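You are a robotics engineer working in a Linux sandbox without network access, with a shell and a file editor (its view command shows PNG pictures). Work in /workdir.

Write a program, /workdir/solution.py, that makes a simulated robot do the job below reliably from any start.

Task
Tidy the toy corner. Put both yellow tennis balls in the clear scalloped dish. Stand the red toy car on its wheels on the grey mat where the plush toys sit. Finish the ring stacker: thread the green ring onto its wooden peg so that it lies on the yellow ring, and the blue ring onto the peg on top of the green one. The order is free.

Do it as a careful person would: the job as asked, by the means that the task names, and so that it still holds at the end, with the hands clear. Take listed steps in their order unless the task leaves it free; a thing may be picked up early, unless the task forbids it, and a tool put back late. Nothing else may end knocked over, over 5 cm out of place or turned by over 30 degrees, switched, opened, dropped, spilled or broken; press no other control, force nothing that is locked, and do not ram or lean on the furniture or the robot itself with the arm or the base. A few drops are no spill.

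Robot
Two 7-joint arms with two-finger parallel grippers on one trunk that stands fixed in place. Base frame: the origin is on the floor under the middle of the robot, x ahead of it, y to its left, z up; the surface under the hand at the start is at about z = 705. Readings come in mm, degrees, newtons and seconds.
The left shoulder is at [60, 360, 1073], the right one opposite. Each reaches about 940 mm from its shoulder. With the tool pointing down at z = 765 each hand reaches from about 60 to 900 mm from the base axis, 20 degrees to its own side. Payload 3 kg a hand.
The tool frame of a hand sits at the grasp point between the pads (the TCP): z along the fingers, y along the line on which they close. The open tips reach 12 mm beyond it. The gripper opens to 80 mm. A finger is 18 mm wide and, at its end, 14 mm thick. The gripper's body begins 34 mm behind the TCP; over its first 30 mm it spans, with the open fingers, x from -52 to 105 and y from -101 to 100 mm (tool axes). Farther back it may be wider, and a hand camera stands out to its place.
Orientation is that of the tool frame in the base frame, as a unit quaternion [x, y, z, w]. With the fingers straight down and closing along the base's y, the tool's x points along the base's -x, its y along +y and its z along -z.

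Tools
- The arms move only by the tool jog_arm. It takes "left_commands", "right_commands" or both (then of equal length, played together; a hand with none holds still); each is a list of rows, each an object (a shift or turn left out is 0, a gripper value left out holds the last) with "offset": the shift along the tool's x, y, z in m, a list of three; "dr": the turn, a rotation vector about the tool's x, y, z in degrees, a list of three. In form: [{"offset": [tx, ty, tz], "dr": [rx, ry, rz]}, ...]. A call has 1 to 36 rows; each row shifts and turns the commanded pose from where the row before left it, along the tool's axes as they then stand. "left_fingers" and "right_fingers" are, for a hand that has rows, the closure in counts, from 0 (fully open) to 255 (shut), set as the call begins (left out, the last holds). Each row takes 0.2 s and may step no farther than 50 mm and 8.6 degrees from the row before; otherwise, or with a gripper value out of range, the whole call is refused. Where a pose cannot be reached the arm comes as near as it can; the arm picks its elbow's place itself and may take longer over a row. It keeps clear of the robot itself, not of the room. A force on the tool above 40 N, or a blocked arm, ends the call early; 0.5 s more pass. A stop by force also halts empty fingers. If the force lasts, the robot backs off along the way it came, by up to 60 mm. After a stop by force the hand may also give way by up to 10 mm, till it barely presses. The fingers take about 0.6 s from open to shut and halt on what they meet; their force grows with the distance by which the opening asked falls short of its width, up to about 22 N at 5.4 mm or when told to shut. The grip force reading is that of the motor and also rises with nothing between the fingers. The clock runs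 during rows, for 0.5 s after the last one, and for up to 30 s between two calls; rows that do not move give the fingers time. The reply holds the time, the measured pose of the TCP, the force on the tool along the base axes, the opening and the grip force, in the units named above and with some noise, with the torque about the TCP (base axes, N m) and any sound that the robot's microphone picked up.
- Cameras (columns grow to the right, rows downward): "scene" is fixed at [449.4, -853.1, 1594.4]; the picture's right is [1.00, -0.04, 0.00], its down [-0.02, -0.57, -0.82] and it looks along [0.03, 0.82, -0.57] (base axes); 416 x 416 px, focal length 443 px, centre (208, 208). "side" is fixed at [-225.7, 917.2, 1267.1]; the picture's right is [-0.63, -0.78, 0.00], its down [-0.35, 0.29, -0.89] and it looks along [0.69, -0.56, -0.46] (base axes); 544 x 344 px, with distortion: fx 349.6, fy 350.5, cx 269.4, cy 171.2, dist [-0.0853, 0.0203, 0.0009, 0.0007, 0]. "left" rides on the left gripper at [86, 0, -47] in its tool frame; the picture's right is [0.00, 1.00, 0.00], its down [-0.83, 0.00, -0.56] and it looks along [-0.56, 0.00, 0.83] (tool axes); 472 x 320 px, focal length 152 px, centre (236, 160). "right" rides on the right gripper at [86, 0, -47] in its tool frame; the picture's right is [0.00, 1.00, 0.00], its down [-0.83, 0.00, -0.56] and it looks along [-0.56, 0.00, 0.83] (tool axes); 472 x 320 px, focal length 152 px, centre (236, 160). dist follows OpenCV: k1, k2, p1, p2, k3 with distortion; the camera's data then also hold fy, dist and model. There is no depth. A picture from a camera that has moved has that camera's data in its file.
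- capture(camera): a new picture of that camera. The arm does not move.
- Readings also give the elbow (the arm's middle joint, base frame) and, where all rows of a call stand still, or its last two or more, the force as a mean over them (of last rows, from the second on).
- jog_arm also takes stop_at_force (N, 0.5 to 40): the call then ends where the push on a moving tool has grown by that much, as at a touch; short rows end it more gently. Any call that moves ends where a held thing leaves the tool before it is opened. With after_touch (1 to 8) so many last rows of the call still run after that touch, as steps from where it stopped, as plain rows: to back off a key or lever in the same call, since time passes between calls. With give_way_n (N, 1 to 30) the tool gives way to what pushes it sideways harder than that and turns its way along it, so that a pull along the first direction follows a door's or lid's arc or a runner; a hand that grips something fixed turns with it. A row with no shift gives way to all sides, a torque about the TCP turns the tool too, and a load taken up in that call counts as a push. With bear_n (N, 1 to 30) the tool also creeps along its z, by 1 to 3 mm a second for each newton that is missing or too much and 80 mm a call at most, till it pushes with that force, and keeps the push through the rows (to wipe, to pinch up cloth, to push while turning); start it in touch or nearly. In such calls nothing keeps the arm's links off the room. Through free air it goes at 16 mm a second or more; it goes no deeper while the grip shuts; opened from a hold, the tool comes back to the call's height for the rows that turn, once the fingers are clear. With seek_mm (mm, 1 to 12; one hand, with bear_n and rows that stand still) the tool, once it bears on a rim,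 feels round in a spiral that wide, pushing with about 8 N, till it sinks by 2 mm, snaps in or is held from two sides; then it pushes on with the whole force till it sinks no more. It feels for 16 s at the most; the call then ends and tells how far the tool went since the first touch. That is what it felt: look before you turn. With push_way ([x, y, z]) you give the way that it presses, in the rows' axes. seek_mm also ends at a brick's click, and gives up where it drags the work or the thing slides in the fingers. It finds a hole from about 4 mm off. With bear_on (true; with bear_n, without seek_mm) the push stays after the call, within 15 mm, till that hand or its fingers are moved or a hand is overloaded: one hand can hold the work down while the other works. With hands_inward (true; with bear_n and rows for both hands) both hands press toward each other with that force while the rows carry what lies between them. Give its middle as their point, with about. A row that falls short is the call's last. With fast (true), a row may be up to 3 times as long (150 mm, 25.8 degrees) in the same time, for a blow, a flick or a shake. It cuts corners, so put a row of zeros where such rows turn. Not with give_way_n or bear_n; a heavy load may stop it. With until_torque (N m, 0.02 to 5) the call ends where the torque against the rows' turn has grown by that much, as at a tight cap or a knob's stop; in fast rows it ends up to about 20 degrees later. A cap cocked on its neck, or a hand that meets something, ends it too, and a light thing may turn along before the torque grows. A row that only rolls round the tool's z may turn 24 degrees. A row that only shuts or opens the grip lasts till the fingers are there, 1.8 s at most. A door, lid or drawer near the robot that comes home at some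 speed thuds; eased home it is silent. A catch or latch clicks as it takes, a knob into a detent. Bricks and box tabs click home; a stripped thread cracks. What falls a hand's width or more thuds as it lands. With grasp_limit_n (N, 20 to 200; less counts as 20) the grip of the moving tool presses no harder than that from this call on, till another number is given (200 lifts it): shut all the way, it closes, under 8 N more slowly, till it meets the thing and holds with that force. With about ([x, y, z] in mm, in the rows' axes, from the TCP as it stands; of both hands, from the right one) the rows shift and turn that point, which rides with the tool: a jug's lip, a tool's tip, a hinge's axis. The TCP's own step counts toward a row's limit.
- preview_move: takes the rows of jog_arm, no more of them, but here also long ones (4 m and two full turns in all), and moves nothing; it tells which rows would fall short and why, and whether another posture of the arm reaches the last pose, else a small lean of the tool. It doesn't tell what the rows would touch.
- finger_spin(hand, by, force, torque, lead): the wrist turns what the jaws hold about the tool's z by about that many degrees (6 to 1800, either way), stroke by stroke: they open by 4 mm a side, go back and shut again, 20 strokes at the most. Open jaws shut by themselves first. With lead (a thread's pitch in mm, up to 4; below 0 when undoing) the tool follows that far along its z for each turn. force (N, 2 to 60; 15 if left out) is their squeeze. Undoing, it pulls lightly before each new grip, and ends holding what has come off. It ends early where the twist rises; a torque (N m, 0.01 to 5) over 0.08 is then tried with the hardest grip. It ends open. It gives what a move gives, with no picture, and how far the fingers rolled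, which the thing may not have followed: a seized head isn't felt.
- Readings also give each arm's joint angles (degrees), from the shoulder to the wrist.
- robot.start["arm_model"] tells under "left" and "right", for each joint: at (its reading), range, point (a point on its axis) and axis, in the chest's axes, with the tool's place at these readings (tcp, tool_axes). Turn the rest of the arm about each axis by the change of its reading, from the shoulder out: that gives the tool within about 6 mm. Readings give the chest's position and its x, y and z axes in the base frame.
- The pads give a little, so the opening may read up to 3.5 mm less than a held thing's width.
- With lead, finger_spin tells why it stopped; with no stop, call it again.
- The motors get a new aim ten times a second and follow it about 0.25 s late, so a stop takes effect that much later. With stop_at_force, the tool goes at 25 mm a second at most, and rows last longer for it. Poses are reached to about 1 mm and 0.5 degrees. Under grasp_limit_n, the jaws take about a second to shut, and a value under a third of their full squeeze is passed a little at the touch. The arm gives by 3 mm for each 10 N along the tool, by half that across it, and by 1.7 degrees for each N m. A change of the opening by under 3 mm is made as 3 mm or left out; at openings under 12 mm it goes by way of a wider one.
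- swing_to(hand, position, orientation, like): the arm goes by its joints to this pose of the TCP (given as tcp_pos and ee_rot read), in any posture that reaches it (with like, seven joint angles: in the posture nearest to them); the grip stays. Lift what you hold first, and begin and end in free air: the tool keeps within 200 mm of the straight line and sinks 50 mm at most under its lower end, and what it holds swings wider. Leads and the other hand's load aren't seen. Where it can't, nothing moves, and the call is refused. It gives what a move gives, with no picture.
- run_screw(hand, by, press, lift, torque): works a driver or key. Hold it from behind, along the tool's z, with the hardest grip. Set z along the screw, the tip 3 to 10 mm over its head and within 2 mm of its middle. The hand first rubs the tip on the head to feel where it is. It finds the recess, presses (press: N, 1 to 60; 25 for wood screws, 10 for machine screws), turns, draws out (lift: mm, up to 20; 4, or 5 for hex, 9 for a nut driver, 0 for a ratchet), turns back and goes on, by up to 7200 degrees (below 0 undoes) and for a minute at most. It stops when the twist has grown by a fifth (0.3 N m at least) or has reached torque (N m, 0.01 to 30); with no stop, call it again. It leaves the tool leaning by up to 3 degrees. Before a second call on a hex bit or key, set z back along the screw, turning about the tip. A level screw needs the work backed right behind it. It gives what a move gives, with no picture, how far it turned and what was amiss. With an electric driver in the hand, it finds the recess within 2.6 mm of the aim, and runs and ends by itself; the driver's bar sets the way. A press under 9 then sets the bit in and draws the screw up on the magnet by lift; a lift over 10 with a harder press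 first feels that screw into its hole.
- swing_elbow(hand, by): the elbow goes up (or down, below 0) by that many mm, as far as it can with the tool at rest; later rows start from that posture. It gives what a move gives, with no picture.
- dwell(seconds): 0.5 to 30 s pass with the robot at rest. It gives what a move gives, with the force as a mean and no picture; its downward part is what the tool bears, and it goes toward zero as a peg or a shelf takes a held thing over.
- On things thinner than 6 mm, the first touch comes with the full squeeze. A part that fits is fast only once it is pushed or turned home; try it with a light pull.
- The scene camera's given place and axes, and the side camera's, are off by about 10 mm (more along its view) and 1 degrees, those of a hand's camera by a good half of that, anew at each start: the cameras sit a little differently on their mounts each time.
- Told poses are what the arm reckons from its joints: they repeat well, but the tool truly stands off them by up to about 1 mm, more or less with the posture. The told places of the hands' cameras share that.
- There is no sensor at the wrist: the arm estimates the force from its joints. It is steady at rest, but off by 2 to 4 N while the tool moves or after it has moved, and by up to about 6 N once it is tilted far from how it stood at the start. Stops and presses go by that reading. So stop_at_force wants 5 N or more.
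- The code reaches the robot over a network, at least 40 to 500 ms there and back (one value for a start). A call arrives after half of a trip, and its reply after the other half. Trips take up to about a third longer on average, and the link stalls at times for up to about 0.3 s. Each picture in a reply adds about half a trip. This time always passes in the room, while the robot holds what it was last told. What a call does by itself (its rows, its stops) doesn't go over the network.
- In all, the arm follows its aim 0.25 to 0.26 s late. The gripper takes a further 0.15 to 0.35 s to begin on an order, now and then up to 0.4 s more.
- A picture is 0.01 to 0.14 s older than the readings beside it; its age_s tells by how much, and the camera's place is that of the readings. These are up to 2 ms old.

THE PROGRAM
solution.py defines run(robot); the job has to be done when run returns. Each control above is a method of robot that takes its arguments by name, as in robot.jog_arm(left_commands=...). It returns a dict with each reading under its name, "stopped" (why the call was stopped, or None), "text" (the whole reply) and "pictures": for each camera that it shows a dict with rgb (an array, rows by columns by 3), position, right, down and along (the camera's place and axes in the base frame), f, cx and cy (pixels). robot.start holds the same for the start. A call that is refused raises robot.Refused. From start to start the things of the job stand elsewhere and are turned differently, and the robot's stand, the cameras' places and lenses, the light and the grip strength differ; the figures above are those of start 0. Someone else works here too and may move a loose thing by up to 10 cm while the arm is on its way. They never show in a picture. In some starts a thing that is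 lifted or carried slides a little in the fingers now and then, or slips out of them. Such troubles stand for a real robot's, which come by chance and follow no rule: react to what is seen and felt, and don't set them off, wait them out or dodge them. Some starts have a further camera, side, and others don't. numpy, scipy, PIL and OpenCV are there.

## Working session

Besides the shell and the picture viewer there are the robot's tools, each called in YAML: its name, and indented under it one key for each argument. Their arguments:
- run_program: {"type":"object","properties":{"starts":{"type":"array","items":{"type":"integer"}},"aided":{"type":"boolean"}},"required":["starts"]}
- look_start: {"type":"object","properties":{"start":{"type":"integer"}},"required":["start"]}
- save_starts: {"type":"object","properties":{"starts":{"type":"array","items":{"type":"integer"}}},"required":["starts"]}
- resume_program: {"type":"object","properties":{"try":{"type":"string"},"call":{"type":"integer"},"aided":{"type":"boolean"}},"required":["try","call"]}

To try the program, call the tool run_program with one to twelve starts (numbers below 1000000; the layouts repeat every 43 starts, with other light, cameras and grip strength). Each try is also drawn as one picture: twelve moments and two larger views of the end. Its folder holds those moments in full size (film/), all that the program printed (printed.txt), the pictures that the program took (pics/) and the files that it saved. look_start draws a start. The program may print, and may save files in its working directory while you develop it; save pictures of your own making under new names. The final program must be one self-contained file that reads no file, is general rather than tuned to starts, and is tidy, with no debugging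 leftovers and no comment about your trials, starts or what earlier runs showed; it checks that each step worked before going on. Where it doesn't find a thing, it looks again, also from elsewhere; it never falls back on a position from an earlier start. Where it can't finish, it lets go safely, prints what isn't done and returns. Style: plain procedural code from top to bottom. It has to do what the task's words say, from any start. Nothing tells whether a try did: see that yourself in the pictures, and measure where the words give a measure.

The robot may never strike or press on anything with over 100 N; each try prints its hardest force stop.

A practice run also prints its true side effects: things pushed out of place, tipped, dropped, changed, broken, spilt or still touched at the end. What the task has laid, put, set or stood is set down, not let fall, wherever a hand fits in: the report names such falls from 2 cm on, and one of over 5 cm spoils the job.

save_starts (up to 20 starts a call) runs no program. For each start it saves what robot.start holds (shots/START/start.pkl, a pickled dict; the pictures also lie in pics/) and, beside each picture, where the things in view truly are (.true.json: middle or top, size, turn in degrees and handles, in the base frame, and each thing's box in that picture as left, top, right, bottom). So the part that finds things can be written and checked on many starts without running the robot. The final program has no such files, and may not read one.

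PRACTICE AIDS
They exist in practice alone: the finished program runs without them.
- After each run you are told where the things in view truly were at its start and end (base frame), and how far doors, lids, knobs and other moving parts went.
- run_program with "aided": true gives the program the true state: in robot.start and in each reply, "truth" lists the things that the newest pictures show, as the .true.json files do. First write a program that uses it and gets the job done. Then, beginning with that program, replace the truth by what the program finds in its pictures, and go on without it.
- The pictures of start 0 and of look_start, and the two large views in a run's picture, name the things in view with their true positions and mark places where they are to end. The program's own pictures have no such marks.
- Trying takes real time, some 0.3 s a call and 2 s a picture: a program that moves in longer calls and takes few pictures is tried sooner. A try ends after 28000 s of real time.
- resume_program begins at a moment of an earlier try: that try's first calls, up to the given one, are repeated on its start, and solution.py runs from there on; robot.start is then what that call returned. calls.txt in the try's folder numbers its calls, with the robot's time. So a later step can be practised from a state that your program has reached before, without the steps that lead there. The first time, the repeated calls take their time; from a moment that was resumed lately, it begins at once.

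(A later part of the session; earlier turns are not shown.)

```bash
cd /workdir; ls; ls dev dev/parts; wc -l dev/parts/*; cat dev/build.sh; cat dev/parts/00_head.py dev/parts/10_vision.py
```

```text
dev
pics
runs
shots
solution.py
start0
view
dev:
build.sh
col.py
debug.py
ed.py
geo.py
geo2.py
hm.py
kin.py
lib.py
mont.py
parts
probe1_body.py
probe2_body.py
replay.py
t_all.py
t_car.py
t_cars.py
t_clut.py
t_clut2.py
t_dbg.py
t_none.py
t_plan.py
t_prof.py
t_prof2.py
t_show.py
t_spheres.py
t_start.py
t_track.py
t_v.py

dev/parts:
00_head.py
10_vision.py
20_track.py
30_room.py
40_plan.py
50_move.py
60_jobs.py
  136 dev/parts/00_head.py
  326 dev/parts/10_vision.py
  135 dev/parts/20_track.py
  210 dev/parts/30_room.py
  208 dev/parts/40_plan.py
  197 dev/parts/50_move.py
  211 dev/parts/60_jobs.py
 1423 total
#!/bin/bash
cd /workdir/dev
if [ "$1" = clean ]; then cat parts/*.py > ../solution.py; else cat parts/*.py debug.py > ../solution.py; fi
if [ "$1" = drop ]; then sed -i "s/^_DROP=0/_DROP=${2:-0.4}/" ../solution.py; fi
python3 -m pyflakes ../solution.py 2>/dev/null | head; python3 -c "compile(open('/workdir/solution.py').read(),'s','exec')"; wc -l ../solution.py
"""Tidy the toy corner: car onto the mat, green and blue ring onto the peg, both balls into the dish.

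Lengths are in mm and angles in degrees, in the base frame. A hand pose is given by a heading and a
lean: the camera side of the hand faces the heading, and the fingers lean that way from the vertical.
"""
import cv2
import numpy as np
from scipy import ndimage
from scipy.spatial.distance import cdist
from scipy.spatial.transform import Rotation, Slerp

HANDS = ("left", "right")
OTHER = {"left": "right", "right": "left"}
UP = np.array([0.0, 0.0, 1.0])
TABLE = 705.0

BALL_RADIUS = 33.0
RING_RADIUS = {"green": 36.0, "blue": 30.0}
RING_THICKNESS = 18.0
RING_SEAT = {"green": TABLE + 79.0, "blue": TABLE + 97.0}
PEG_TOP = TABLE + 143.0
DISH_RIM, DISH_HEIGHT, DISH_FLOOR = 110.0, 29.0, 4.0
CAR_BODY = [(-60, 8), (-62, 14), (-62, 31), (-47, 34), (30, 34), (59, 31), (62, 20), (61, 8)]
CAR_CABIN = [(-47, 33), (-32, 59), (-27, 61), (9, 61), (15, 59), (32, 33)]
CAR_MIDDLE, CAR_WIDTH, CAR_TRACK, CAR_AXLE, CAR_WHEEL = 31.0, 38.0, 62.0, 36.0, 16.0

# The room that each thing takes up: its height against the distance from its middle (for the car, its axis).
BULK = {"ball": [(0, 66), (17, 62), (28, 51), (34, 33)],
        "green": [(0, 18), (37, 18)],
        "blue": [(0, 18), (31, 18)],
        "stacker": [(0, 144), (10, 144), (11, 106), (31, 106), (49, 52), (61, 20)],
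        "dish": [(0, 0), (72, 0), (73, 8), (102, 30), (114, 30)],
        "car": [(0, 62), (20, 62), (24, 35), (37, 33)]}

# The furniture, measured from the free corner of the mat, which lies in the corner of the room.
TABLE_FRONT, TABLE_LEFT, BACK_WALL, LEFT_WALL = -440.0, 400.0, 425.0, 520.0
CURTAIN, PLUSH_TOYS = (-55.0, 395.0), (250.0, 115.0)

# How much of a thing's outline has to be found in a picture for it to count as seen.
LEAST_QUALITY = {"mat": 0.3, "dish": 0.42, "stacker": 0.55, "car": 0.6, "ball": 0.45, "green": 0.45, "blue": 0.55}
JOBS = {"car": "the red car is not on the mat",
        "green": "the green ring is not on the peg",
        "blue": "the blue ring is not on the peg",
        "ball": "the two tennis balls are not both in the dish"}


# ---------------------------------------------------------------- geometry

def turn_z(angle):
    angle = np.radians(angle)
    c, s, o = np.cos(angle), np.sin(angle), np.zeros_like(angle)
    return np.stack([np.stack([c, -s, o], -1), np.stack([s, c, o], -1), np.stack([o, o, o + 1], -1)], -2)


def turn_by(vector):
    return Rotation.from_rotvec(vector).as_matrix()


def hand_rotation(heading, lean):
    lean = np.radians(lean)
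    c, s, o = np.cos(lean), np.sin(lean), np.zeros_like(lean)
    return turn_z(heading) @ np.stack([np.stack([c, o, s], -1), np.stack([o, o - 1, o], -1),
                                       np.stack([s, o, -c], -1)], -2)


def cross_matrix(vectors):
    return np.cross(np.eye(3), vectors[..., None, :])


def heading_of(vector):
    return np.degrees(np.arctan2(vector[..., 1], vector[..., 0]))


def wrap(angle):
    return (angle + 180.0) % 360.0 - 180.0


def angle_between(rot, other):
    return np.degrees(Rotation.from_matrix(rot.T @ other).magnitude())


def apart(a, b):
    return np.hypot(a[..., 0] - b[..., 0], a[..., 1] - b[..., 1])


def circle(count):
    angles = np.arange(count) * 2 * np.pi / count
    return np.column_stack([np.cos(angles), np.sin(angles)])


def grid(*axes):
    return np.stack(np.meshgrid(*axes, indexing="ij"), -1).astype(float)


def lathe(profile, count=48):
    return np.array([(r * c, r * s, z) for r, z in profile for c, s in circle(count)])


def extrude(profile, low, high):
    return np.array([(x, y, z - CAR_MIDDLE) for x, z in profile for y in (low, high)], float)


def ring_points(radius, height=0.0):
    half = RING_THICKNESS / 2
    angles = np.radians(np.linspace(-90, 90, 9))
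    return lathe(zip(radius - half + half * np.cos(angles), height + half * np.sin(angles)))


def build_shapes():
    """Each shape is a list of convex coloured parts, and a list of plain parts that may hide them."""
    angles = np.radians(np.linspace(-90, 90, 21))
    wheels = [extrude(circle(14) * CAR_WHEEL + (x, CAR_WHEEL), y * CAR_WIDTH / 2, y * CAR_TRACK / 2)
              for x in (-CAR_AXLE, CAR_AXLE) for y in (-1, 1)]
    return {"ball": ([lathe(BALL_RADIUS * np.column_stack([np.cos(angles), np.sin(angles)]), 40)], []),
            "green": ([ring_points(RING_RADIUS["green"])], []),
            "blue": ([ring_points(RING_RADIUS["blue"])], []),
            "stacker": ([ring_points(54, -18), ring_points(48, 0), ring_points(42, 18)],
                        [lathe([(11, 27), (11, 102)], 10)]),
            "car": ([extrude(part, -CAR_WIDTH / 2, CAR_WIDTH / 2) for part in (CAR_BODY, CAR_CABIN)], wheels)}


SHAPES = build_shapes()
MIDDLE_HEIGHT = {"ball": BALL_RADIUS, "green": RING_THICKNESS / 2, "blue": RING_THICKNESS / 2,
                 "stacker": 43.0, "car": CAR_MIDDLE, "dish": DISH_HEIGHT}


RING_LEAN = 44.0
ENTRY, HOVER, WRIST = 50.0, 100.0, 207.0

MAP_CELL = 4.0
MAP = grid(np.arange(-320, 1280, MAP_CELL), np.arange(-1000, 1040, MAP_CELL))
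MAP_LEVELS = (8, 14, 19, 25, 31, 36, 44, 53, 63, 68, 80, 94, 107, 125, 146, 170, 280, 430, 2000)
MAP_RADII = np.array([12, 15, 19, 24, 30, 37, 45, 55, 66, 80, 96, 120])
VOXELS = grid(np.arange(200, 1160, 8), np.arange(-904, 1000, 8), TABLE + np.arange(12, 160, 12))


# ---------------------------------------------------------------- pictures

def camera_pose(world, view):
    """The told pose of the camera, corrected by the mounting error estimated so far."""
    error = world["mounts"][view["camera"]]
    return view["told_pos"] + view["told_rot"] @ error[:3], view["told_rot"] @ turn_by(error[3:])


def project(world, view, points):
    origin, rot = camera_pose(world, view)
    local = (points - origin) @ rot
    return local[..., :2] / np.maximum(local[..., 2:], 5.0) * view["f"] + view["centre"]


def back_project(world, view, pixels, height):
    origin, rot = camera_pose(world, view)
    rays = np.concatenate([(pixels - view["centre"]) / view["f"], np.ones_like(pixels[..., :1])], -1) @ rot.T
    return origin + rays * (origin[2] - height) / np.maximum(-rays[..., 2:], 1e-3)


def sample(image, pixels, outside=0.0):
    flat = pixels.reshape(-1, 2)
    values = ndimage.map_coordinates(image.astype(np.float32, copy=False), [flat[:, 1], flat[:, 0]],
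                                     order=1, cval=outside)
    return values.reshape(pixels.shape[:-1])


def on_table(world, points, margin=0.0):
    """Whether the points lie over the table or the mat; before the mat is found, roughly in reach."""
    x, y = points[..., 0], points[..., 1]
    if world["corner"] is None:
        return (x > 300) & (x < 1050) & (np.abs(y) < 700)
    x, y = x - world["corner"][0], y - world["corner"][1]
    left = np.where(x > 0, TABLE_LEFT + 60, TABLE_LEFT)
    return (x > TABLE_FRONT + margin) & (x < BACK_WALL - margin) & (y < left - margin) & (points[..., 1] > -1100)


def paint(mask, pixels):
    cv2.fillConvexPoly(mask, cv2.convexHull(np.clip(pixels, -4000, 4000).round().astype(np.int32)), 1)


def hand_mask(world, view, side):
    """The pixels that the camera's own fingers and palm cover."""
    pos, rot = hand_pose(world, side)
    half = world["reading"][side + "_width"] / 2
    mask = np.zeros(view["rgb"].shape[:2], np.uint8)
    parts = [grid((-24, 24), (-105, 105), (-31, -70)).reshape(-1, 3)]
    for sign in (-1, 1):
        tip = grid((-11, 11), (sign * (half - 1.5), sign * (half + 17)), (14, -9)).reshape(-1, 3)
        root = grid((-13, 13), (sign * (half - 1.5), sign * (half + 30)), (-25, -40)).reshape(-1, 3)
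        parts.append(np.vstack([tip, root]))
    for part in parts:
        paint(mask, project(world, view, pos + part @ rot.T))
    return mask > 0


def make_view(world, camera, picture):
    """Sort a picture's pixels by their colour relative to the wood of the table."""
    rgb = np.asarray(picture["rgb"], np.float32)
    f, centre = float(picture["f"]), np.array([picture["cx"], picture["cy"]]) - 0.5
    if picture.get("dist") is not None:
        lens = np.array([[f, 0, centre[0]], [0, picture.get("fy", f), centre[1]], [0, 0, 1]])
        pinhole = np.array([[f, 0, centre[0]], [0, f, centre[1]], [0, 0, 1]])
        rgb = cv2.undistort(rgb, lens, np.array(picture["dist"], float), None, pinhole)
    axes = np.column_stack([picture["right"], picture["down"], picture["along"]])
    view = {"camera": camera, "rgb": rgb, "f": f, "centre": centre,
            "told_pos": np.array(picture["position"], float), "told_rot": Rotation.from_matrix(axes).as_matrix()}
    view["hidden"] = hand_mask(world, view, camera) if camera in HANDS else np.zeros(rgb.shape[:2], bool)
    view["pixels"] = grid(np.arange(rgb.shape[0]), np.arange(rgb.shape[1]))[..., ::-1]
    log = np.log(cv2.GaussianBlur(rgb, (0, 0), 0.7) + 4)
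    red, blue = log[..., 0] - log[..., 1], log[..., 2] - log[..., 1]
    wood = on_table(world, back_project(world, view, view["pixels"], TABLE)) & ~view["hidden"]
    wood &= (red > -0.08) & (red < 0.32) & (blue > -0.8) & (blue < -0.24)
    if camera not in world["wood"] or wood.sum() > world["wood"][camera][0]:
        tint = (np.median(red[wood]), np.median(blue[wood])) if wood.sum() > 500 else (0.12, -0.46)
        world["wood"][camera] = (wood.sum(), *tint)
    _, wood_red, wood_blue = world["wood"][camera]
    red, blue = red - wood_red, blue - wood_blue
    r, g, b = np.moveaxis(rgb / np.exp([wood_red, 0, wood_blue]).astype(np.float32), -1, 0)
    scarlet = (red > 0.5) & (blue > -0.5)
    view.update(red=red, blue=blue, light=log[..., 1])
    view["masks"] = {"ball": (blue < -0.6) & (red < -0.06) & (red > -0.42),
                     "green": (red < -0.4) & (blue < 0.08) & (blue > -0.95),
                     "blue": (red < -0.3) & (blue > 0.55),
                     "car": scarlet,
                     "stacker": scarlet | ((blue < -0.42) & (red > -0.06))}
    view["yellow"] = (blue < -0.42) & (red > -0.06) & (red < 0.7)
    view["strength"] = {"ball": g - b, "green": g - r, "blue": b - r, "car": r - g, "stacker": r - b}
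    return view


# ---------------------------------------------------------------- finding things

def rest_height(world, kind, points):
    """The height of a thing's middle where it lies on the table or in the dish."""
    height = np.full(np.shape(points)[:-1], TABLE + MIDDLE_HEIGHT[kind])
    dish = world["things"].get("dish")
    if dish is not None and kind not in ("dish", "stacker"):
        height = height + DISH_FLOOR * (apart(points, dish["pos"]) < DISH_RIM - 15)
    return height


def match_scores(world, view, kind, places, rot):
    """For each place: the share of the shape's picture that has its colour, less the share around it."""
    points = np.vstack(SHAPES[kind][0])
    points = points[::max(1, len(points) // 110) | 1] @ rot.T
    pixels = project(world, view, places[:, None] + points)
    rim = np.take_along_axis(pixels, (pixels @ circle(20).T).argmax(1)[..., None], 1)
    rim = np.concatenate([rim, (rim + np.roll(rim, 1, 1)) / 2], 1)
    middle = (rim.max(1, keepdims=True) + rim.min(1, keepdims=True)) / 2
    shares = []
    for scales in ((0.55, 0.7, 0.85), (1.2, 1.35)):
        probes = np.concatenate([middle + scale * (rim - middle) for scale in scales], 1)
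        seen = 1 - sample(view["hidden"], probes, 1.0)
        shares.append((sample(view["masks"][kind], probes) * seen).sum(1) / np.maximum(seen.sum(1), 0.55 * seen.shape[1]))
    return shares[0] - 0.7 * shares[1]


def outline(world, view, kind, pos, rot):
    """Points of the shape's outline as the camera should see it, with their pixels and outward normals."""
    coloured, plain = SHAPES[kind]
    hulls = []
    for part in coloured + plain:
        points = pos + part @ rot.T
        pixels = project(world, view, points)
        order = cv2.convexHull(pixels.astype(np.float32), returnPoints=False)[:, 0]
        points, pixels = points[order], pixels[order]
        edges = np.roll(pixels, -1, 0) - pixels
        lengths = np.linalg.norm(edges, axis=1) + 1e-9
        normals = np.column_stack([edges[:, 1], -edges[:, 0]]) / lengths[:, None]
        normals *= np.sign(np.sum(normals * (pixels - pixels.mean(0))))
        hulls.append((points, pixels, lengths, normals))
    found = []
    for index, (points, pixels, lengths, normals) in enumerate(hulls[:len(coloured)]):
        ends = np.cumsum(lengths)
        along = np.linspace(0, ends[-1], int(np.clip(ends[-1] / 1.5, 30, 120)), endpoint=False)
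        edge = np.searchsorted(ends, along, side="right")
        share = (1 - (ends[edge] - along) / lengths[edge])[:, None]
        after = (edge + 1) % len(points)
        spots = pixels[edge] + share * (pixels[after] - pixels[edge])
        free = np.ones(len(spots), bool)
        for other, (_, corners, _, sides) in enumerate(hulls):
            if other != index:
                free &= ((spots + 1.5 * normals[edge]) @ sides.T - np.sum(corners * sides, 1)).max(1) > 0.5
        found.append(np.hstack([points[edge] + share * (points[after] - points[edge]), spots, normals[edge]])[free])
    found = np.vstack(found)
    return found[:, :3], found[:, 3:5], found[:, 5:]


def edge_offsets(view, kind, pixels, normals, reach):
    """How far along each normal the colour's edge lies, whether there is one, and whether it can be seen."""
    steps = np.arange(-reach - 1.5, reach + 1.6, 0.5)
    profile = sample(view["strength"][kind], pixels[:, None] + steps[:, None] * normals[:, None])
    fall = -ndimage.gaussian_filter1d(profile, 1.4, axis=1, order=1, mode="nearest")
    peak = (fall * np.exp(-0.5 * (steps / (1.5 * reach)) ** 2))[:, 3:-3].argmax(1) + 3
    before, at, after = (fall[np.arange(len(fall)), peak + k] for k in (-1, 0, 1))
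    offsets = steps[peak] + 0.5 * np.clip((before - after) / np.minimum(2 * (before - 2 * at + after), -1e-6), -1, 1)
    inner, outer = (pixels + (offsets + k)[:, None] * normals for k in (-2.0, 3.0))
    seen = (sample(view["hidden"], pixels - 2 * normals, 1.0) < 0.5) & (sample(view["hidden"], pixels + 3 * normals, 1.0) < 0.5)
    mask = view["masks"][kind]
    return offsets, seen & (at > 0.5) & (sample(mask, inner) > 0.5) & (sample(mask, outer) < 0.5), seen


def fit_outline(world, view, kind, pos, rot, slack=(60.0, 60.0, 5.0), axes=()):
    """Shift the shape, and turn it about the given axes, till its outline lies on the picture's edges."""
    origin, camera = camera_pose(world, view)
    first, turned, blur = pos, np.zeros(len(axes)), 0.0
    prior = np.diag(1 / np.square([*slack, *[0.35] * len(axes), 0.25]))
    for reach in (7.0, 5.0, 4.0, 3.0, 2.0, 2.0):
        points, pixels, normals = outline(world, view, kind, pos, rot)
        if len(points) < 12:
            return None
        offsets, good, seen = edge_offsets(view, kind, pixels, normals, reach)
        if good.sum() < 12:
            return None
        local = (points - origin) @ camera
        slope = np.column_stack([normals, -np.sum(normals * local[:, :2], 1) / local[:, 2]])
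        slope = view["f"] / local[:, 2:] * slope @ camera.T
        jacobian = np.column_stack([slope, *[np.sum(slope * np.cross(axis, points - pos), 1) for axis in axes],
                                    np.ones(len(points))])
        miss, step = offsets - blur, np.zeros(len(prior))
        for _ in range(4):
            weights = good / (1 + ((miss - jacobian @ step) / (0.3 * reach)) ** 2) * 40 / max(good.sum(), 40)
            normal = jacobian.T @ (weights[:, None] * jacobian) + prior
            step = np.linalg.solve(normal, jacobian.T @ (weights * miss) - prior @ np.r_[pos - first, turned, blur])
        pos, turned, blur = pos + step[:3], turned + step[3:-1], blur + step[-1]
        for axis, angle in zip(axes, step[3:-1]):
            rot = turn_by(angle * axis) @ rot
    distance = np.linalg.norm(pos - origin)
    close = good & (np.abs(miss - jacobian @ step) < 0.7 + 0.8 * view["f"] / distance)
    normal[:3, :3] += np.eye(3) / 60.0 ** 2 - prior[:3, :3]
    return {"pos": pos, "rot": rot, "spread": np.linalg.inv(normal)[:3, :3], "distance": distance,
            "quality": close.sum() / max(seen.sum(), 0.55 * len(seen))}


def silhouette(world, view, parts, pos, rot):
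    mask = np.zeros(view["hidden"].shape, np.uint8)
    for part in parts:
        paint(mask, project(world, view, pos + part @ rot.T))
    return mask > 0


def is_car(world, view, fit):
    """Other red toys reach out beyond the car's outline, or are red where its wheels would be."""
    body = silhouette(world, view, SHAPES["car"][0], fit["pos"], fit["rot"])
    blobs = ndimage.label(view["masks"]["car"] & ~view["hidden"])[0]
    red = np.isin(blobs, np.setdiff1d(blobs[body], 0))
    if not (red & body).any() or (red & ~ndimage.binary_dilation(body, iterations=2)).sum() > 0.12 * body.sum():
        return False
    near = np.sign((camera_pose(world, view)[0] - fit["pos"]) @ fit["rot"][:, 1])
    hubs = np.array([(x + 9 * c, near * CAR_TRACK / 2, CAR_WHEEL + 9 * s - CAR_MIDDLE)
                     for x in (-CAR_AXLE, CAR_AXLE) for c, s in circle(8)])
    pixels = project(world, view, fit["pos"] + hubs @ fit["rot"].T)
    wheels = sample(view["strength"]["car"], pixels)
    return np.percentile(wheels, 40) < 0.35 * np.median(view["strength"]["car"][red & body])


def resting_turns(kind):
    """The ways in which a thing may stand on the table."""
    return turn_z(np.arange(0.0, 360.0, 15.0)) if kind == "car" else np.eye(3)[None]


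def find_shapes(world, view, kind):
    """All places in the picture where the colour and the outline agree with the shape, best first."""
    mask = view["yellow"] if kind == "stacker" else view["masks"][kind]
    mask = ndimage.binary_opening(mask & ~view["hidden"])
    height = TABLE + MIDDLE_HEIGHT[kind]
    places = back_project(world, view, view["pixels"][mask], height + 18 * (kind == "stacker"))
    cell = 12.0 if kind == "car" else 8.0
    places = np.unique(np.round(places[on_table(world, places, -30)] / cell), axis=0) * cell
    places = places[np.argsort(apart(places, view["told_pos"]))[:1200]]
    known = [thing for thing in world["tracks"] if thing["kind"] == kind and thing["checked"] and not is_held(world, thing)]
    places = np.vstack([places, *[thing["pos"] for thing in known]])
    places[:, 2] = rest_height(world, kind, places)
    if kind in RING_SEAT and "stacker" in world["things"]:
        seats = grid((-4, 0, 4), (-4, 0, 4), [RING_SEAT[kind]]).reshape(-1, 3)
        places = np.vstack([places, seats + world["things"]["stacker"]["pos"] * (1, 1, 0)])
    if not len(places):
        return []
    turns = np.array([*resting_turns(kind), *[thing["rot"] for thing in known if kind == "car"]])
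    scores = np.array([match_scores(world, view, kind, places, rot) for rot in turns])
    fits = []
    for _ in range(8):
        best = scores.max(0).argmax()
        if scores[:, best].max() < 0.4:
            break
        around = np.linalg.norm(places - places[best], axis=1) < 45
        tries = []
        for turn in np.argsort(-scores[:, around].max(1))[:6]:
            place = places[around][scores[turn, around].argmax()]
            fit = fit_outline(world, view, kind, place, turns[turn], axes=[UP] if kind == "car" else [])
            if fit is not None:
                fit["match"] = match_scores(world, view, kind, fit["pos"][None], fit["rot"])[0]
                fit["rest"] = place[2] if place[2] > height + 20 else float(rest_height(world, kind, fit["pos"]))
                tries.append(fit)
        fit = max(tries, key=lambda fit: fit["quality"] + fit["match"], default=None)
        fresh = fit is not None and all(np.linalg.norm(fit["pos"] - other["pos"]) > 40 for other in fits)
        if fresh and (kind != "car" or is_car(world, view, fit)):
            fits.append(fit)
        scores[:, around] = 0
    return sorted(fits, key=lambda fit: -fit["quality"] - fit["match"])


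def plane_fit(world, view, pos, error, quality):
    """A find whose height was taken as given, so that it tells nothing of the distance."""
    ray = pos - camera_pose(world, view)[0]
    return {"pos": pos, "rot": np.eye(3), "spread": error ** 2 * np.eye(3) + 0.1 * np.outer(ray, ray),
            "rest": pos[2], "distance": np.linalg.norm(ray), "quality": float(quality), "match": 1.0}


def find_dish(world, view):
    """The glass shows as fine bright lines: look for a ring of them, then fit a circle to its rim."""
    bright = np.log(cv2.GaussianBlur(view["rgb"] @ np.float32([0.2, 0.35, 0.45]), (0, 0), 0.6) + 4)
    lines = np.minimum(cv2.morphologyEx(bright, cv2.MORPH_TOPHAT, np.ones((5, 5), np.uint8)), 0.16)
    plain = (np.abs(view["red"]) < 0.25) & (view["blue"] > -0.25) & (view["blue"] < 0.6) & ~view["hidden"]
    plain = ndimage.binary_erosion(plain, iterations=3)
    height, cell = TABLE + DISH_HEIGHT, 3.0
    plane = grid(np.arange(150, 1250, cell), np.arange(-900, 1000, cell), [height])[:, :, 0]
    pixels = project(world, view, plane)
    seen = (sample(plain, pixels) * on_table(world, plane, -60)).astype(np.float32)
    flat = sample(lines, pixels) * seen
    radius = np.linalg.norm(grid(np.arange(-47, 48), np.arange(-47, 48)), axis=-1) * cell
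    means = []
    for low, high in ((DISH_RIM - 22, DISH_RIM + 4), (DISH_RIM + 8, DISH_RIM + 30)):
        kernel = ((radius > low) & (radius < high)).astype(np.float32)
        means.append(cv2.filter2D(flat, -1, kernel) / np.maximum(cv2.filter2D(seen, -1, kernel), 0.5 * kernel.sum()))
    score = (means[0] - means[1]) * on_table(world, plane, 60)
    pos = plane[np.unravel_index(score.argmax(), score.shape)]
    rays = np.column_stack([circle(120), np.zeros(120)])
    radii = np.arange(DISH_RIM - 16, DISH_RIM + 16.1, 1.0)
    for _ in range(4):
        pixels = project(world, view, pos + rays[:, None] * radii[:, None])
        profile = ndimage.uniform_filter(sample(lines, pixels), (3, 2), mode=("wrap", "nearest"))
        beyond = sample(lines, project(world, view, pos + rays[:, None] * (radii[:, None] + 9)))
        profile -= ndimage.uniform_filter(beyond, (3, 5), mode=("wrap", "nearest"))
        seen = sample(plain, pixels).mean(1) > 0.8
        good = seen & (profile.max(1) > 0.03)
        if good.sum() < 30:
            return []
        miss, step = radii[profile.argmax(1)] - DISH_RIM, np.zeros(2)
        for _ in range(5):
            weights = good / (1 + ((miss - rays[:, :2] @ step) / 3) ** 2)
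            step = np.linalg.solve(rays[:, :2].T @ (weights[:, None] * rays[:, :2]), rays[:, :2].T @ (weights * miss))
        pos = pos + np.r_[step, 0]
    close = good & (np.abs(miss - rays[:, :2] @ step) < 5)
    return [plane_fit(world, view, pos, 3.0, close.sum() / max(seen.sum(), 75))]


def find_mat(world, view):
    """The free corner of the mat, where two edges between wood and something darker and greyer meet."""
    cell, span = 4.0, 80
    plane = grid(np.arange(350, 1300, cell), np.arange(-500, 1200, cell), [TABLE])[:, :, 0]
    pixels = project(world, view, plane)
    red, blue, light = (cv2.blur(sample(view[key], pixels), (3, 3)) for key in ("red", "blue", "light"))
    seen = cv2.blur(sample(view["hidden"], pixels, 1.0), (3, 3)) < 0.01
    wood = seen & (np.abs(red) < 0.15) & (np.abs(blue) < 0.2)
    runs = []
    for axis in (0, 1):
        redder, bluer, lighter = (np.roll(layer, -3, axis) - np.roll(layer, 3, axis) for layer in (red, blue, light))
        edge = np.roll(wood, 3, axis) & np.roll(seen, -3, axis) & (np.abs(redder) < 0.12)
        edge &= (bluer > 0.05) & (bluer < 0.3) & (lighter < -0.25) & (lighter > -1.0)
        runs.append(ndimage.uniform_filter1d(edge.astype(np.float32), span, 1 - axis, mode="constant", origin=-span // 2))
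    score = cv2.GaussianBlur(np.sqrt(np.maximum(runs[0] * runs[1], 0)), (0, 0), 1.5)
    return [plane_fit(world, view, plane[np.unravel_index(score.argmax(), score.shape)], 7.0, score.max())]
```

```bash
cd /workdir; cat dev/parts/20_track.py dev/parts/30_room.py
```

```text
# ---------------------------------------------------------------- keeping track of things

def hand_pose(world, side):
    reading = world["reading"]
    return np.array(reading[side + "_tcp_pos"], float), Rotation.from_quat(reading[side + "_ee_rot"]).as_matrix()


def is_held(world, thing):
    return world["load"] is not None and world["load"]["thing"] is thing


def calibrate(world):
    """Adjust the cameras' mounts and the places of things together, so that all sightings agree."""
    cameras, anchors, sightings = list(world["mounts"]), world["anchors"], world["sightings"]
    camera = np.array([cameras.index(sighting["camera"]) for sighting in sightings])
    anchor, told_pos, told_rot, seen, weight = (np.array([sighting[key] for sighting in sightings])
                                                for key in ("anchor", "told_pos", "told_rot", "local", "weight"))
    doubt = [(4, 4, 7, 0.011, 0.011, 0.011) if name in HANDS else (12, 12, 20, 0.02, 0.02, 0.02) for name in cameras]
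    split, rows = 6 * len(cameras), np.arange(len(sightings))[:, None]
    prior = 1 / np.square(np.r_[np.ravel(doubt), np.tile((500, 500, 0.7), len(anchors))])
    wanted = np.r_[np.zeros(split), np.ravel([(*spot["pos"][:2], spot["rest"]) for spot in anchors])]
    state = np.r_[np.ravel(list(world["mounts"].values())), np.ravel([spot["pos"] for spot in anchors])]
    for _ in range(10):
        mounts, places = state[:split].reshape(-1, 6), state[split:].reshape(-1, 3)
        twist = turn_by(mounts[camera, 3:])
        told = np.einsum("ni,nij->nj", places[anchor] - told_pos, told_rot) - mounts[camera, :3]
        local = np.einsum("ni,nij->nj", told, twist)
        miss = np.einsum("nij,nj->ni", weight, local - seen)
        slopes = weight @ np.concatenate([-twist.swapaxes(1, 2), cross_matrix(local), (told_rot @ twist).swapaxes(1, 2)], 2)
        columns = np.hstack([6 * camera[:, None] + np.arange(6), split + 3 * anchor[:, None] + np.arange(3)])
        jacobian = np.zeros((len(sightings), len(state), 3))
        jacobian[rows, columns] = slopes.swapaxes(1, 2)
        jacobian = jacobian.swapaxes(1, 2).reshape(-1, len(state))
        trust = np.repeat(1 / (1 + np.sum(miss ** 2, 1) / 6), 3)
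        normal = jacobian.T @ (trust[:, None] * jacobian) + np.diag(prior)
        state = state - np.linalg.solve(normal, jacobian.T @ (trust * miss.ravel()) + prior * (state - wanted))
    world["mounts"] = dict(zip(cameras, state[:split].reshape(-1, 6)))
    for spot, place in zip(anchors, state[split:].reshape(-1, 3)):
        spot["pos"] = place
    for sighting, error in zip(sightings, np.linalg.norm(miss, axis=1)):
        sighting["error"] = error


def anchor_anew(world, track, pos, rest):
    """Begin a new series of sightings for a thing that is new or has moved."""
    world["anchors"].append({"pos": np.array(pos, float), "rest": rest, "track": track})
    track.update(anchor=len(world["anchors"]) - 1, pos=np.array(pos, float), nearest=np.inf)


def looks_gone(world, view, track):
    """Whether the picture shows the thing's last place clearly, and without the thing."""
    pixels = project(world, view, track["pos"] + 20 * np.column_stack([circle(8), np.zeros(8)]))
    if sample(view["hidden"], pixels, 1.0).max() > 0:
        return False
    return track["kind"] not in SHAPES or match_scores(world, view, track["kind"], track["pos"][None], track["rot"])[0] < 0.3


def note_fits(world, view, kind, fits):
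    """Give each find to the known thing that it belongs to, or else make it a new one."""
    tracks = [track for track in world["tracks"] if track["kind"] == kind and not is_held(world, track)]
    origin, camera = camera_pose(world, view)
    noted = []
    for fit in sorted(fits, key=lambda fit: min((apart(fit["pos"], t["pos"]) for t in tracks), default=0)):
        track = min(tracks, key=lambda track: apart(fit["pos"], track["pos"]), default=None)
        gap = np.inf if track is None else apart(fit["pos"], track["pos"])
        same = gap < 15 + 0.05 * (fit["distance"] + (0 if track is None else min(track["nearest"], 1500)))
        if same or (gap < 170 and fit["distance"] < 600 and looks_gone(world, view, track)):
            tracks = [other for other in tracks if other is not track]
        else:
            track = {"kind": kind, "belief": 0.0, "rot": fit["rot"], "shifts": 0}
            world["tracks"].append(track)
        if not same or fit["rest"] != world["anchors"][track["anchor"]]["rest"]:
            anchor_anew(world, track, fit["pos"], fit["rest"])
        local = (fit["pos"] - origin) @ camera
        spread = camera.T @ fit["spread"] @ camera + 0.015 ** 2 * np.outer(local, local)
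        spread += (0.4 + 0.3 * fit["distance"] / view["f"]) ** 2 * np.eye(3)
        sighting = {key: view[key] for key in ("camera", "told_pos", "told_rot")}
        sighting.update(anchor=track["anchor"], local=local, weight=np.linalg.cholesky(np.linalg.inv(spread)).T)
        world["sightings"].append(sighting)
        track["belief"] += max(fit["quality"] - LEAST_QUALITY[kind] + 0.05, 0.0) * min(1.0, 400 / fit["distance"]) ** 2
        noted.append((track, fit, sighting))
    for track in tracks:
        distance = np.linalg.norm(track["pos"] - origin)
        if distance < 450 and kind != "mat" and looks_gone(world, view, track):
            track["belief"] *= 0.5
    return noted


def rank_tracks(world):
    """The most believed track of each kind is the thing itself; of balls there are two."""
    ranked = sorted(world["tracks"], key=lambda track: (not is_held(world, track), -track["belief"]))
    world["things"] = {track["kind"]: track for track in ranked[::-1]}
    world["balls"] = [track for track in ranked if track["kind"] == "ball"][:2]
    world["corner"] = world["things"]["mat"]["pos"] if "mat" in world["things"] else None


def study(world, view):
    """Find all things in a view, and bring the calibration and their places up to date."""
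    if view["camera"] in HANDS:
        world["views"].append(view)
    for kind, least in LEAST_QUALITY.items():
        finder = {"mat": find_mat, "dish": find_dish}.get(kind)
        fits = finder(world, view) if finder else find_shapes(world, view, kind)
        known = [thing["pos"] for thing in real_things(world) if thing["kind"] == kind and thing["checked"]]
        fits = [fit for fit in fits if fit["quality"] >= least - 0.15 * any(apart(fit["pos"], pos) < 12 for pos in known)
                and fit["match"] > 0.4
                and abs(fit["pos"][2] - fit["rest"]) < 6 + 0.02 * fit["distance"]]
        noted = note_fits(world, view, kind, fits)
        if not noted:
            continue
        calibrate(world)
        for track, fit, sighting in noted:
            origin, camera = camera_pose(world, view)
            ray = camera @ sighting["local"]
            place = origin + ray * (fit["rest"] - origin[2]) / ray[2]
            if sighting["error"] > 5 and fit["distance"] < 500 and kind != "mat":
                anchor_anew(world, track, place, fit["rest"])
                sighting["anchor"] = track["anchor"]
            if fit["distance"] < max(300, track["nearest"]):
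                track["rot"] = fit["rot"] @ turn_z(180.0 * (fit["rot"][:, 0] @ track["rot"][:, 0] < 0))
            track["checked"] = track.get("checked") or (view["camera"] in HANDS and fit["distance"] < 480)
            track.update(view=view, nearest=min(track["nearest"], fit["distance"]),
                         close=place if fit["distance"] < 280 and kind != "mat" else None)
        for track in world["tracks"]:
            if not is_held(world, track):
                fresh = track["view"] is view and track["close"] is not None
                track["pos"] = track["close"] if fresh else world["anchors"][track["anchor"]]["pos"]
        rank_tracks(world)
    rank_tracks(world)


def real_things(world):
    return [thing for kind, thing in world["things"].items() if kind not in ("mat", "ball")] + world["balls"]


# ---------------------------------------------------------------- free space

def count_votes(world, view):
    """Each voxel gets a vote for being free where bare table shows behind it, and against where it doesn't."""
    bare = (np.abs(view["red"]) < 0.17) & (view["blue"] > -0.24) & (view["blue"] < 0.32)
    useful = on_table(world, back_project(world, view, view["pixels"], TABLE)) & ~view["hidden"]
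    things = real_things(world)
    for spot in world["anchors"]:
        kind = spot["track"]["kind"]
        if any(spot["track"] is thing for thing in things):
            radius, top = BULK[kind][-1][0] + (40 if kind == "car" else 6), max(height for _, height in BULK[kind])
            hull = lathe([(radius, 0), (radius, top / 2), (25 if kind == "stacker" else radius, top + 4)], 12)
            useful &= ~silhouette(world, view, [hull], spot["pos"] - MIDDLE_HEIGHT[kind] * UP, np.eye(3))
    verdict = np.where(useful, ndimage.binary_erosion(bare) + 2 * ~bare, 0).astype(np.uint8)
    origin = camera_pose(world, view)[0]
    near = (apart(VOXELS, origin) < 520) & (VOXELS[..., 2] < origin[2] - 40)
    pixels = project(world, view, VOXELS[near])
    votes = ndimage.map_coordinates(verdict, [pixels[:, 1], pixels[:, 0]], order=0)
    world["free votes"][near] += votes == 1
    world["full votes"][near] += votes == 2


def clutter_heights(world):
    """A height map of the toys that are not part of the job: the full voxels that stand on the table."""
    while world["views"]:
        count_votes(world, world["views"].pop())
    full = (world["full votes"] >= 2) & (world["free votes"] <= 0.1 * world["full votes"])
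    full = ndimage.binary_opening(full, np.ones((2, 2, 1)))
    for level in range(1, full.shape[2]):
        full[..., level] &= ndimage.binary_dilation(full[..., level - 1])
    heights = ndimage.maximum_filter((full * (VOXELS[..., 2] - TABLE + 10)).max(2), 3)
    cells = (MAP - VOXELS[0, 0, 0, :2]) / 8
    return ndimage.map_coordinates(heights, [cells[..., 0], cells[..., 1]], order=0)


def height_map(world, without):
    """The height above the table of everything in the room, but for the things named."""
    heights = clutter_heights(world)
    heights[MAP[..., 0] < 200] = 44
    for arm in world["arms"].values():
        heights[apart(MAP, arm["points"][0]) < 90] = 430
    if world["corner"] is not None:
        x, y = np.moveaxis(MAP - world["corner"][:2], -1, 0)
        heights[(x > PLUSH_TOYS[0]) & (y > PLUSH_TOYS[1])] = 280
        heights[(x > BACK_WALL) | (y > LEFT_WALL) | ((x > CURTAIN[0]) & (y > CURTAIN[1]))] = 2000
    for thing in real_things(world):
        if not any(thing is other for other in without):
            offsets = MAP - thing["pos"][:2]
            if thing["kind"] == "car":
                axis = thing["rot"][:2, 0]
                offsets = offsets - np.clip(offsets @ axis, -32, 32)[..., None] * axis
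            radii, tops = np.array(BULK[thing["kind"]], float).T
            foot = max(0.0, round(thing["pos"][2] - MIDDLE_HEIGHT[thing["kind"]] - TABLE - 0.4))
            heights = np.maximum(heights, np.interp(np.linalg.norm(offsets, axis=-1), radii, tops + foot, right=0))
    return heights


def floor_maps(world, *without):
    """For spheres of several sizes: how low their middles may go at each place. The table is left out."""
    heights = height_map(world, without)
    floors = np.zeros((len(MAP_RADII), *heights.shape), np.float32)
    for below, level in zip((0, *MAP_LEVELS), MAP_LEVELS):
        gaps = cv2.distanceTransform((heights <= below).astype(np.uint8), cv2.DIST_L2, 5) * MAP_CELL
        for floor, radius in zip(floors, MAP_RADII):
            near = gaps < radius
            floor[near] = np.maximum(floor[near], TABLE + level + np.sqrt(radius ** 2 - gaps[near] ** 2))
    return floors


def lift_needed(floors, spheres, margin):
    """How far a body of spheres (x, y, z, radius) has to rise to keep the margin; below zero if it has room."""
    size = np.minimum(np.searchsorted(MAP_RADII, spheres[..., 3] + margin), len(MAP_RADII) - 1)
    cells = np.clip(np.round((spheres[..., :2] - MAP[0, 0]) / MAP_CELL), 0, np.array(MAP.shape[:2]) - 1).astype(int)
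    return (floors[size, cells[..., 0], cells[..., 1]] - spheres[..., 2]).max(-1)


def tightness(floors, spheres):
    """A cost for little room round a body, infinite where it would touch something."""
    tight = [lift_needed(floors, spheres, margin) > 0 for margin in (2, 7, 14, 26)]
    return np.where(tight[0], np.inf, 4.0 * tight[1] + 2.0 * tight[2] + 0.7 * tight[3])


def place_spheres(spheres, pos, rot):
    centres = pos[..., None, :] + spheres[..., :3] @ np.swapaxes(rot, -1, -2)
    return np.concatenate([centres, np.broadcast_to(spheres[..., 3:], (*centres.shape[:-1], 1))], -1)


def hand_spheres(opening):
    """Spheres that cover the fingers, the palm, the camera and the wrist, in the tool frame."""
    fingers = [(0, side * (opening / 2 + out), z, radius)
               for side in (-1, 1) for out, z, radius in ((6, 4, 10), (9, -10, 11), (15, -25, 14))]
    palm = [(x, y, -48, 16) for x in (-9, 9) for y in range(-88, 89, 22)] + [(0, y, -75, 32) for y in range(-70, 71, 35)]
    camera = [(-38, -12, -62, 20), (-38, 12, -62, 20), (94, 0, -66, 22), (60, 0, -82, 16), (30, 0, -95, 20)]
    return np.array(fingers + palm + camera + [(0, 0, -120, 52), (0, 0, -165, 52), (0, 0, -207, 56), (0, 0, -245, 52)], float)


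def load_spheres(kind):
    """Spheres that cover a thing, round its middle."""
    if kind == "ball":
        return np.array([(0, 0, 0, BALL_RADIUS)])
    if kind == "car":
        return np.array([(x, y, -13, 21) for x in (-42, 0, 42) for y in (-12, 12)] + [(-9, 0, 10, 24)], float)
    return np.array([(0, 0, 2, 11)] + [(*spot, 2, 11) for spot in circle(12) * (RING_RADIUS[kind] - 10)], float)


# ---------------------------------------------------------------- the arms' joints

def make_arm(start, side):
    model, chest = start["arm_model"][side], np.array(start["chest position"], float)
    axes = np.array(model["axis"], float)
    return {"at": np.array(model["at"], float), "range": np.array(model["range"], float).T,
            "points": np.array(model["point"], float) + chest, "axes": axes / np.linalg.norm(axes, axis=1)[:, None],
            "tcp": np.array(model["tcp"], float) + chest,
            "rot": Rotation.from_matrix(np.array(model["tool_axes"], float).T).as_matrix(), "neighbour": np.zeros((1, 4))}


def joints(world, side):
    return np.array(world["reading"][side + "_joint angles"], float)


def forward(arm, angles):
    """The tool's place and axes, and each joint's point and axis, for any number of postures."""
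    turns = np.radians(angles - arm["at"])[..., None, None]
    spin = cross_matrix(arm["axes"])
    turns = np.eye(3) + np.sin(turns) * spin + (1 - np.cos(turns)) * (spin @ spin)
    rot, shift = np.broadcast_to(np.eye(3), (*angles.shape[:-1], 3, 3)), 0.0
    points, axes = [], []
    for joint, (point, axis) in enumerate(zip(arm["points"], arm["axes"])):
        points.append(rot @ point + shift)
        axes.append(rot @ axis)
        rot = rot @ turns[..., joint, :, :]
        shift = points[-1] - rot @ point
    return rot @ arm["tcp"] + shift, rot @ arm["rot"], np.stack(points, -2), np.stack(axes, -2)


def solve_joints(arm, pos, rot, angles, steps, settle=0):
    """Move each posture to its tool pose, in the first steps also untwisting the arm. Tells which ones got there."""
    for step in range(steps + 1):
        tcp, tool, points, axes = forward(arm, angles)
        miss = np.hstack([(pos - tcp) / 300, Rotation.from_matrix(rot @ tool.swapaxes(1, 2)).as_rotvec()])
        if step == steps:
            return angles, np.linalg.norm(miss, axis=1) < 0.006
        slopes = np.concatenate([np.cross(axes, tcp[:, None] - points) / 300, axes], 2)
        damping = (0.05 * np.sum(miss ** 2, 1) + 1e-5)[:, None, None] * np.eye(6)
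        inverse = slopes @ np.linalg.inv(slopes.swapaxes(1, 2) @ slopes + damping)
        change = inverse @ miss[..., None]
        if step < settle:
            low, high = arm["range"]
            ease = np.clip(angles, low + 25, high - 25) - angles - angles * (0, 0, 0.3, 0, 0.08, 0, 0)
            ease = np.radians(0.6 * ease)[..., None]
            change = change + ease - inverse @ (slopes.swapaxes(1, 2) @ ease)
        change = change[..., 0] * np.minimum(1, 0.4 / (np.abs(change).max(1) + 1e-9))
        angles = np.clip(angles + np.degrees(change), arm["range"][0] + 4, arm["range"][1] - 4)


def find_postures(arm, pos, rot):
    """Postures for tool poses, from several first guesses. Returns the index of each one's pose, and its angles."""
    wrists = np.array([(0, 50, roll) for roll in (-175, -110, -40, 30, 95)] + [(-75, 30, -120), (75, 30, -120), (-75, 30, 30), (75, 30, 30)])
    index = np.repeat(np.arange(len(pos)), len(wrists))
    base = heading_of(pos - 200 * rot[:, :, 2] - arm["points"][0]) * np.sign(arm["axes"][0, 2])
    guesses = np.column_stack([base[index], np.tile((25, 0, 100), (len(index), 1)), np.tile(wrists, (len(pos), 1))])
    angles, reached = solve_joints(arm, pos[index], rot[index], guesses, 36, settle=26)
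    index, angles = index[reached], angles[reached]
    distinct = np.unique(np.column_stack([index, np.round(angles / 25)]), axis=0, return_index=True)[1]
    return index[distinct], angles[distinct]


def trace(arm, angles, positions, rots):
    """Follow paths of tool poses from the given postures. Returns the postures, and which paths were followed."""
    postures, followed = [], True
    for step in range(positions.shape[1]):
        angles, reached = solve_joints(arm, positions[:, step], rots[:, step], angles, 4)
        postures.append(angles)
        followed = followed & reached
    return np.stack(postures, 1), followed


def arm_spheres(arm, angles):
    """Spheres that cover the elbow, the forearm and the wrist. The two arms are mirror images."""
    _, _, points, axes = forward(arm, angles)
    elbow, wrist, hinge = points[..., 3, :], points[..., 4, :], axes[..., 5, :] * np.sign(arm["axes"][0, 2])
    back = axes[..., 4, :] * np.sign(np.sum(axes[..., 4, :] * (elbow - wrist), -1, keepdims=True))
    parts = [(points[..., 2, :], 62), (elbow + 55 * axes[..., 3, :], 60), (elbow - 55 * axes[..., 3, :], 60),
             (wrist + 300 * back, 62), (wrist + 220 * back, 60), (wrist + 150 * back + 50 * hinge, 56),
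             (wrist + 75 * back + 78 * hinge, 48), (wrist + 74 * hinge, 54), (wrist, 55), ((wrist + points[..., 6, :]) / 2, 54)]
    return np.stack([np.concatenate([centre, np.full_like(centre[..., :1], radius)], -1) for centre, radius in parts], -2)


def body_spheres(arm, angles):
    pos, rot, _, _ = forward(arm, angles)
    return np.concatenate([arm_spheres(arm, angles), place_spheres(hand_spheres(80.0), pos, rot)], -2)


def least_gap(spheres, others):
    gaps = cdist(spheres[..., :3].reshape(-1, 3), others[:, :3]) - others[:, 3]
    return (gaps.min(1).reshape(spheres.shape[:-1]) - spheres[..., 3]).min(-1)


def strain(arm, floors, angles):
    """A cost for postures near a joint's stop, at full stretch, twisted, or close to the room or the resting arm."""
    slack = np.minimum(angles - arm["range"][0], arm["range"][1] - angles)
    cost = (np.clip(1 - slack / 22, 0, 1) ** 2).sum(-1) * 6 + np.clip((55 - angles[..., 3]) / 25, 0, 2) ** 2 * 2
    cost += (np.abs(angles[..., 2]) / 70) ** 2 + (np.abs(angles[..., 4]) / 130) ** 2
    spheres = arm_spheres(arm, angles)
    height = (spheres[..., 2] - spheres[..., 3]).min(-1) - TABLE
    cost += 3.0 * (lift_needed(floors, spheres, 40) > 0) + np.clip(40 - height, 0, None) / 10
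    touching = (lift_needed(floors, spheres, 10) > 0) | (height < 8) | (least_gap(spheres, arm["neighbour"]) < 70)
    return np.where(touching, np.inf, cost)
```

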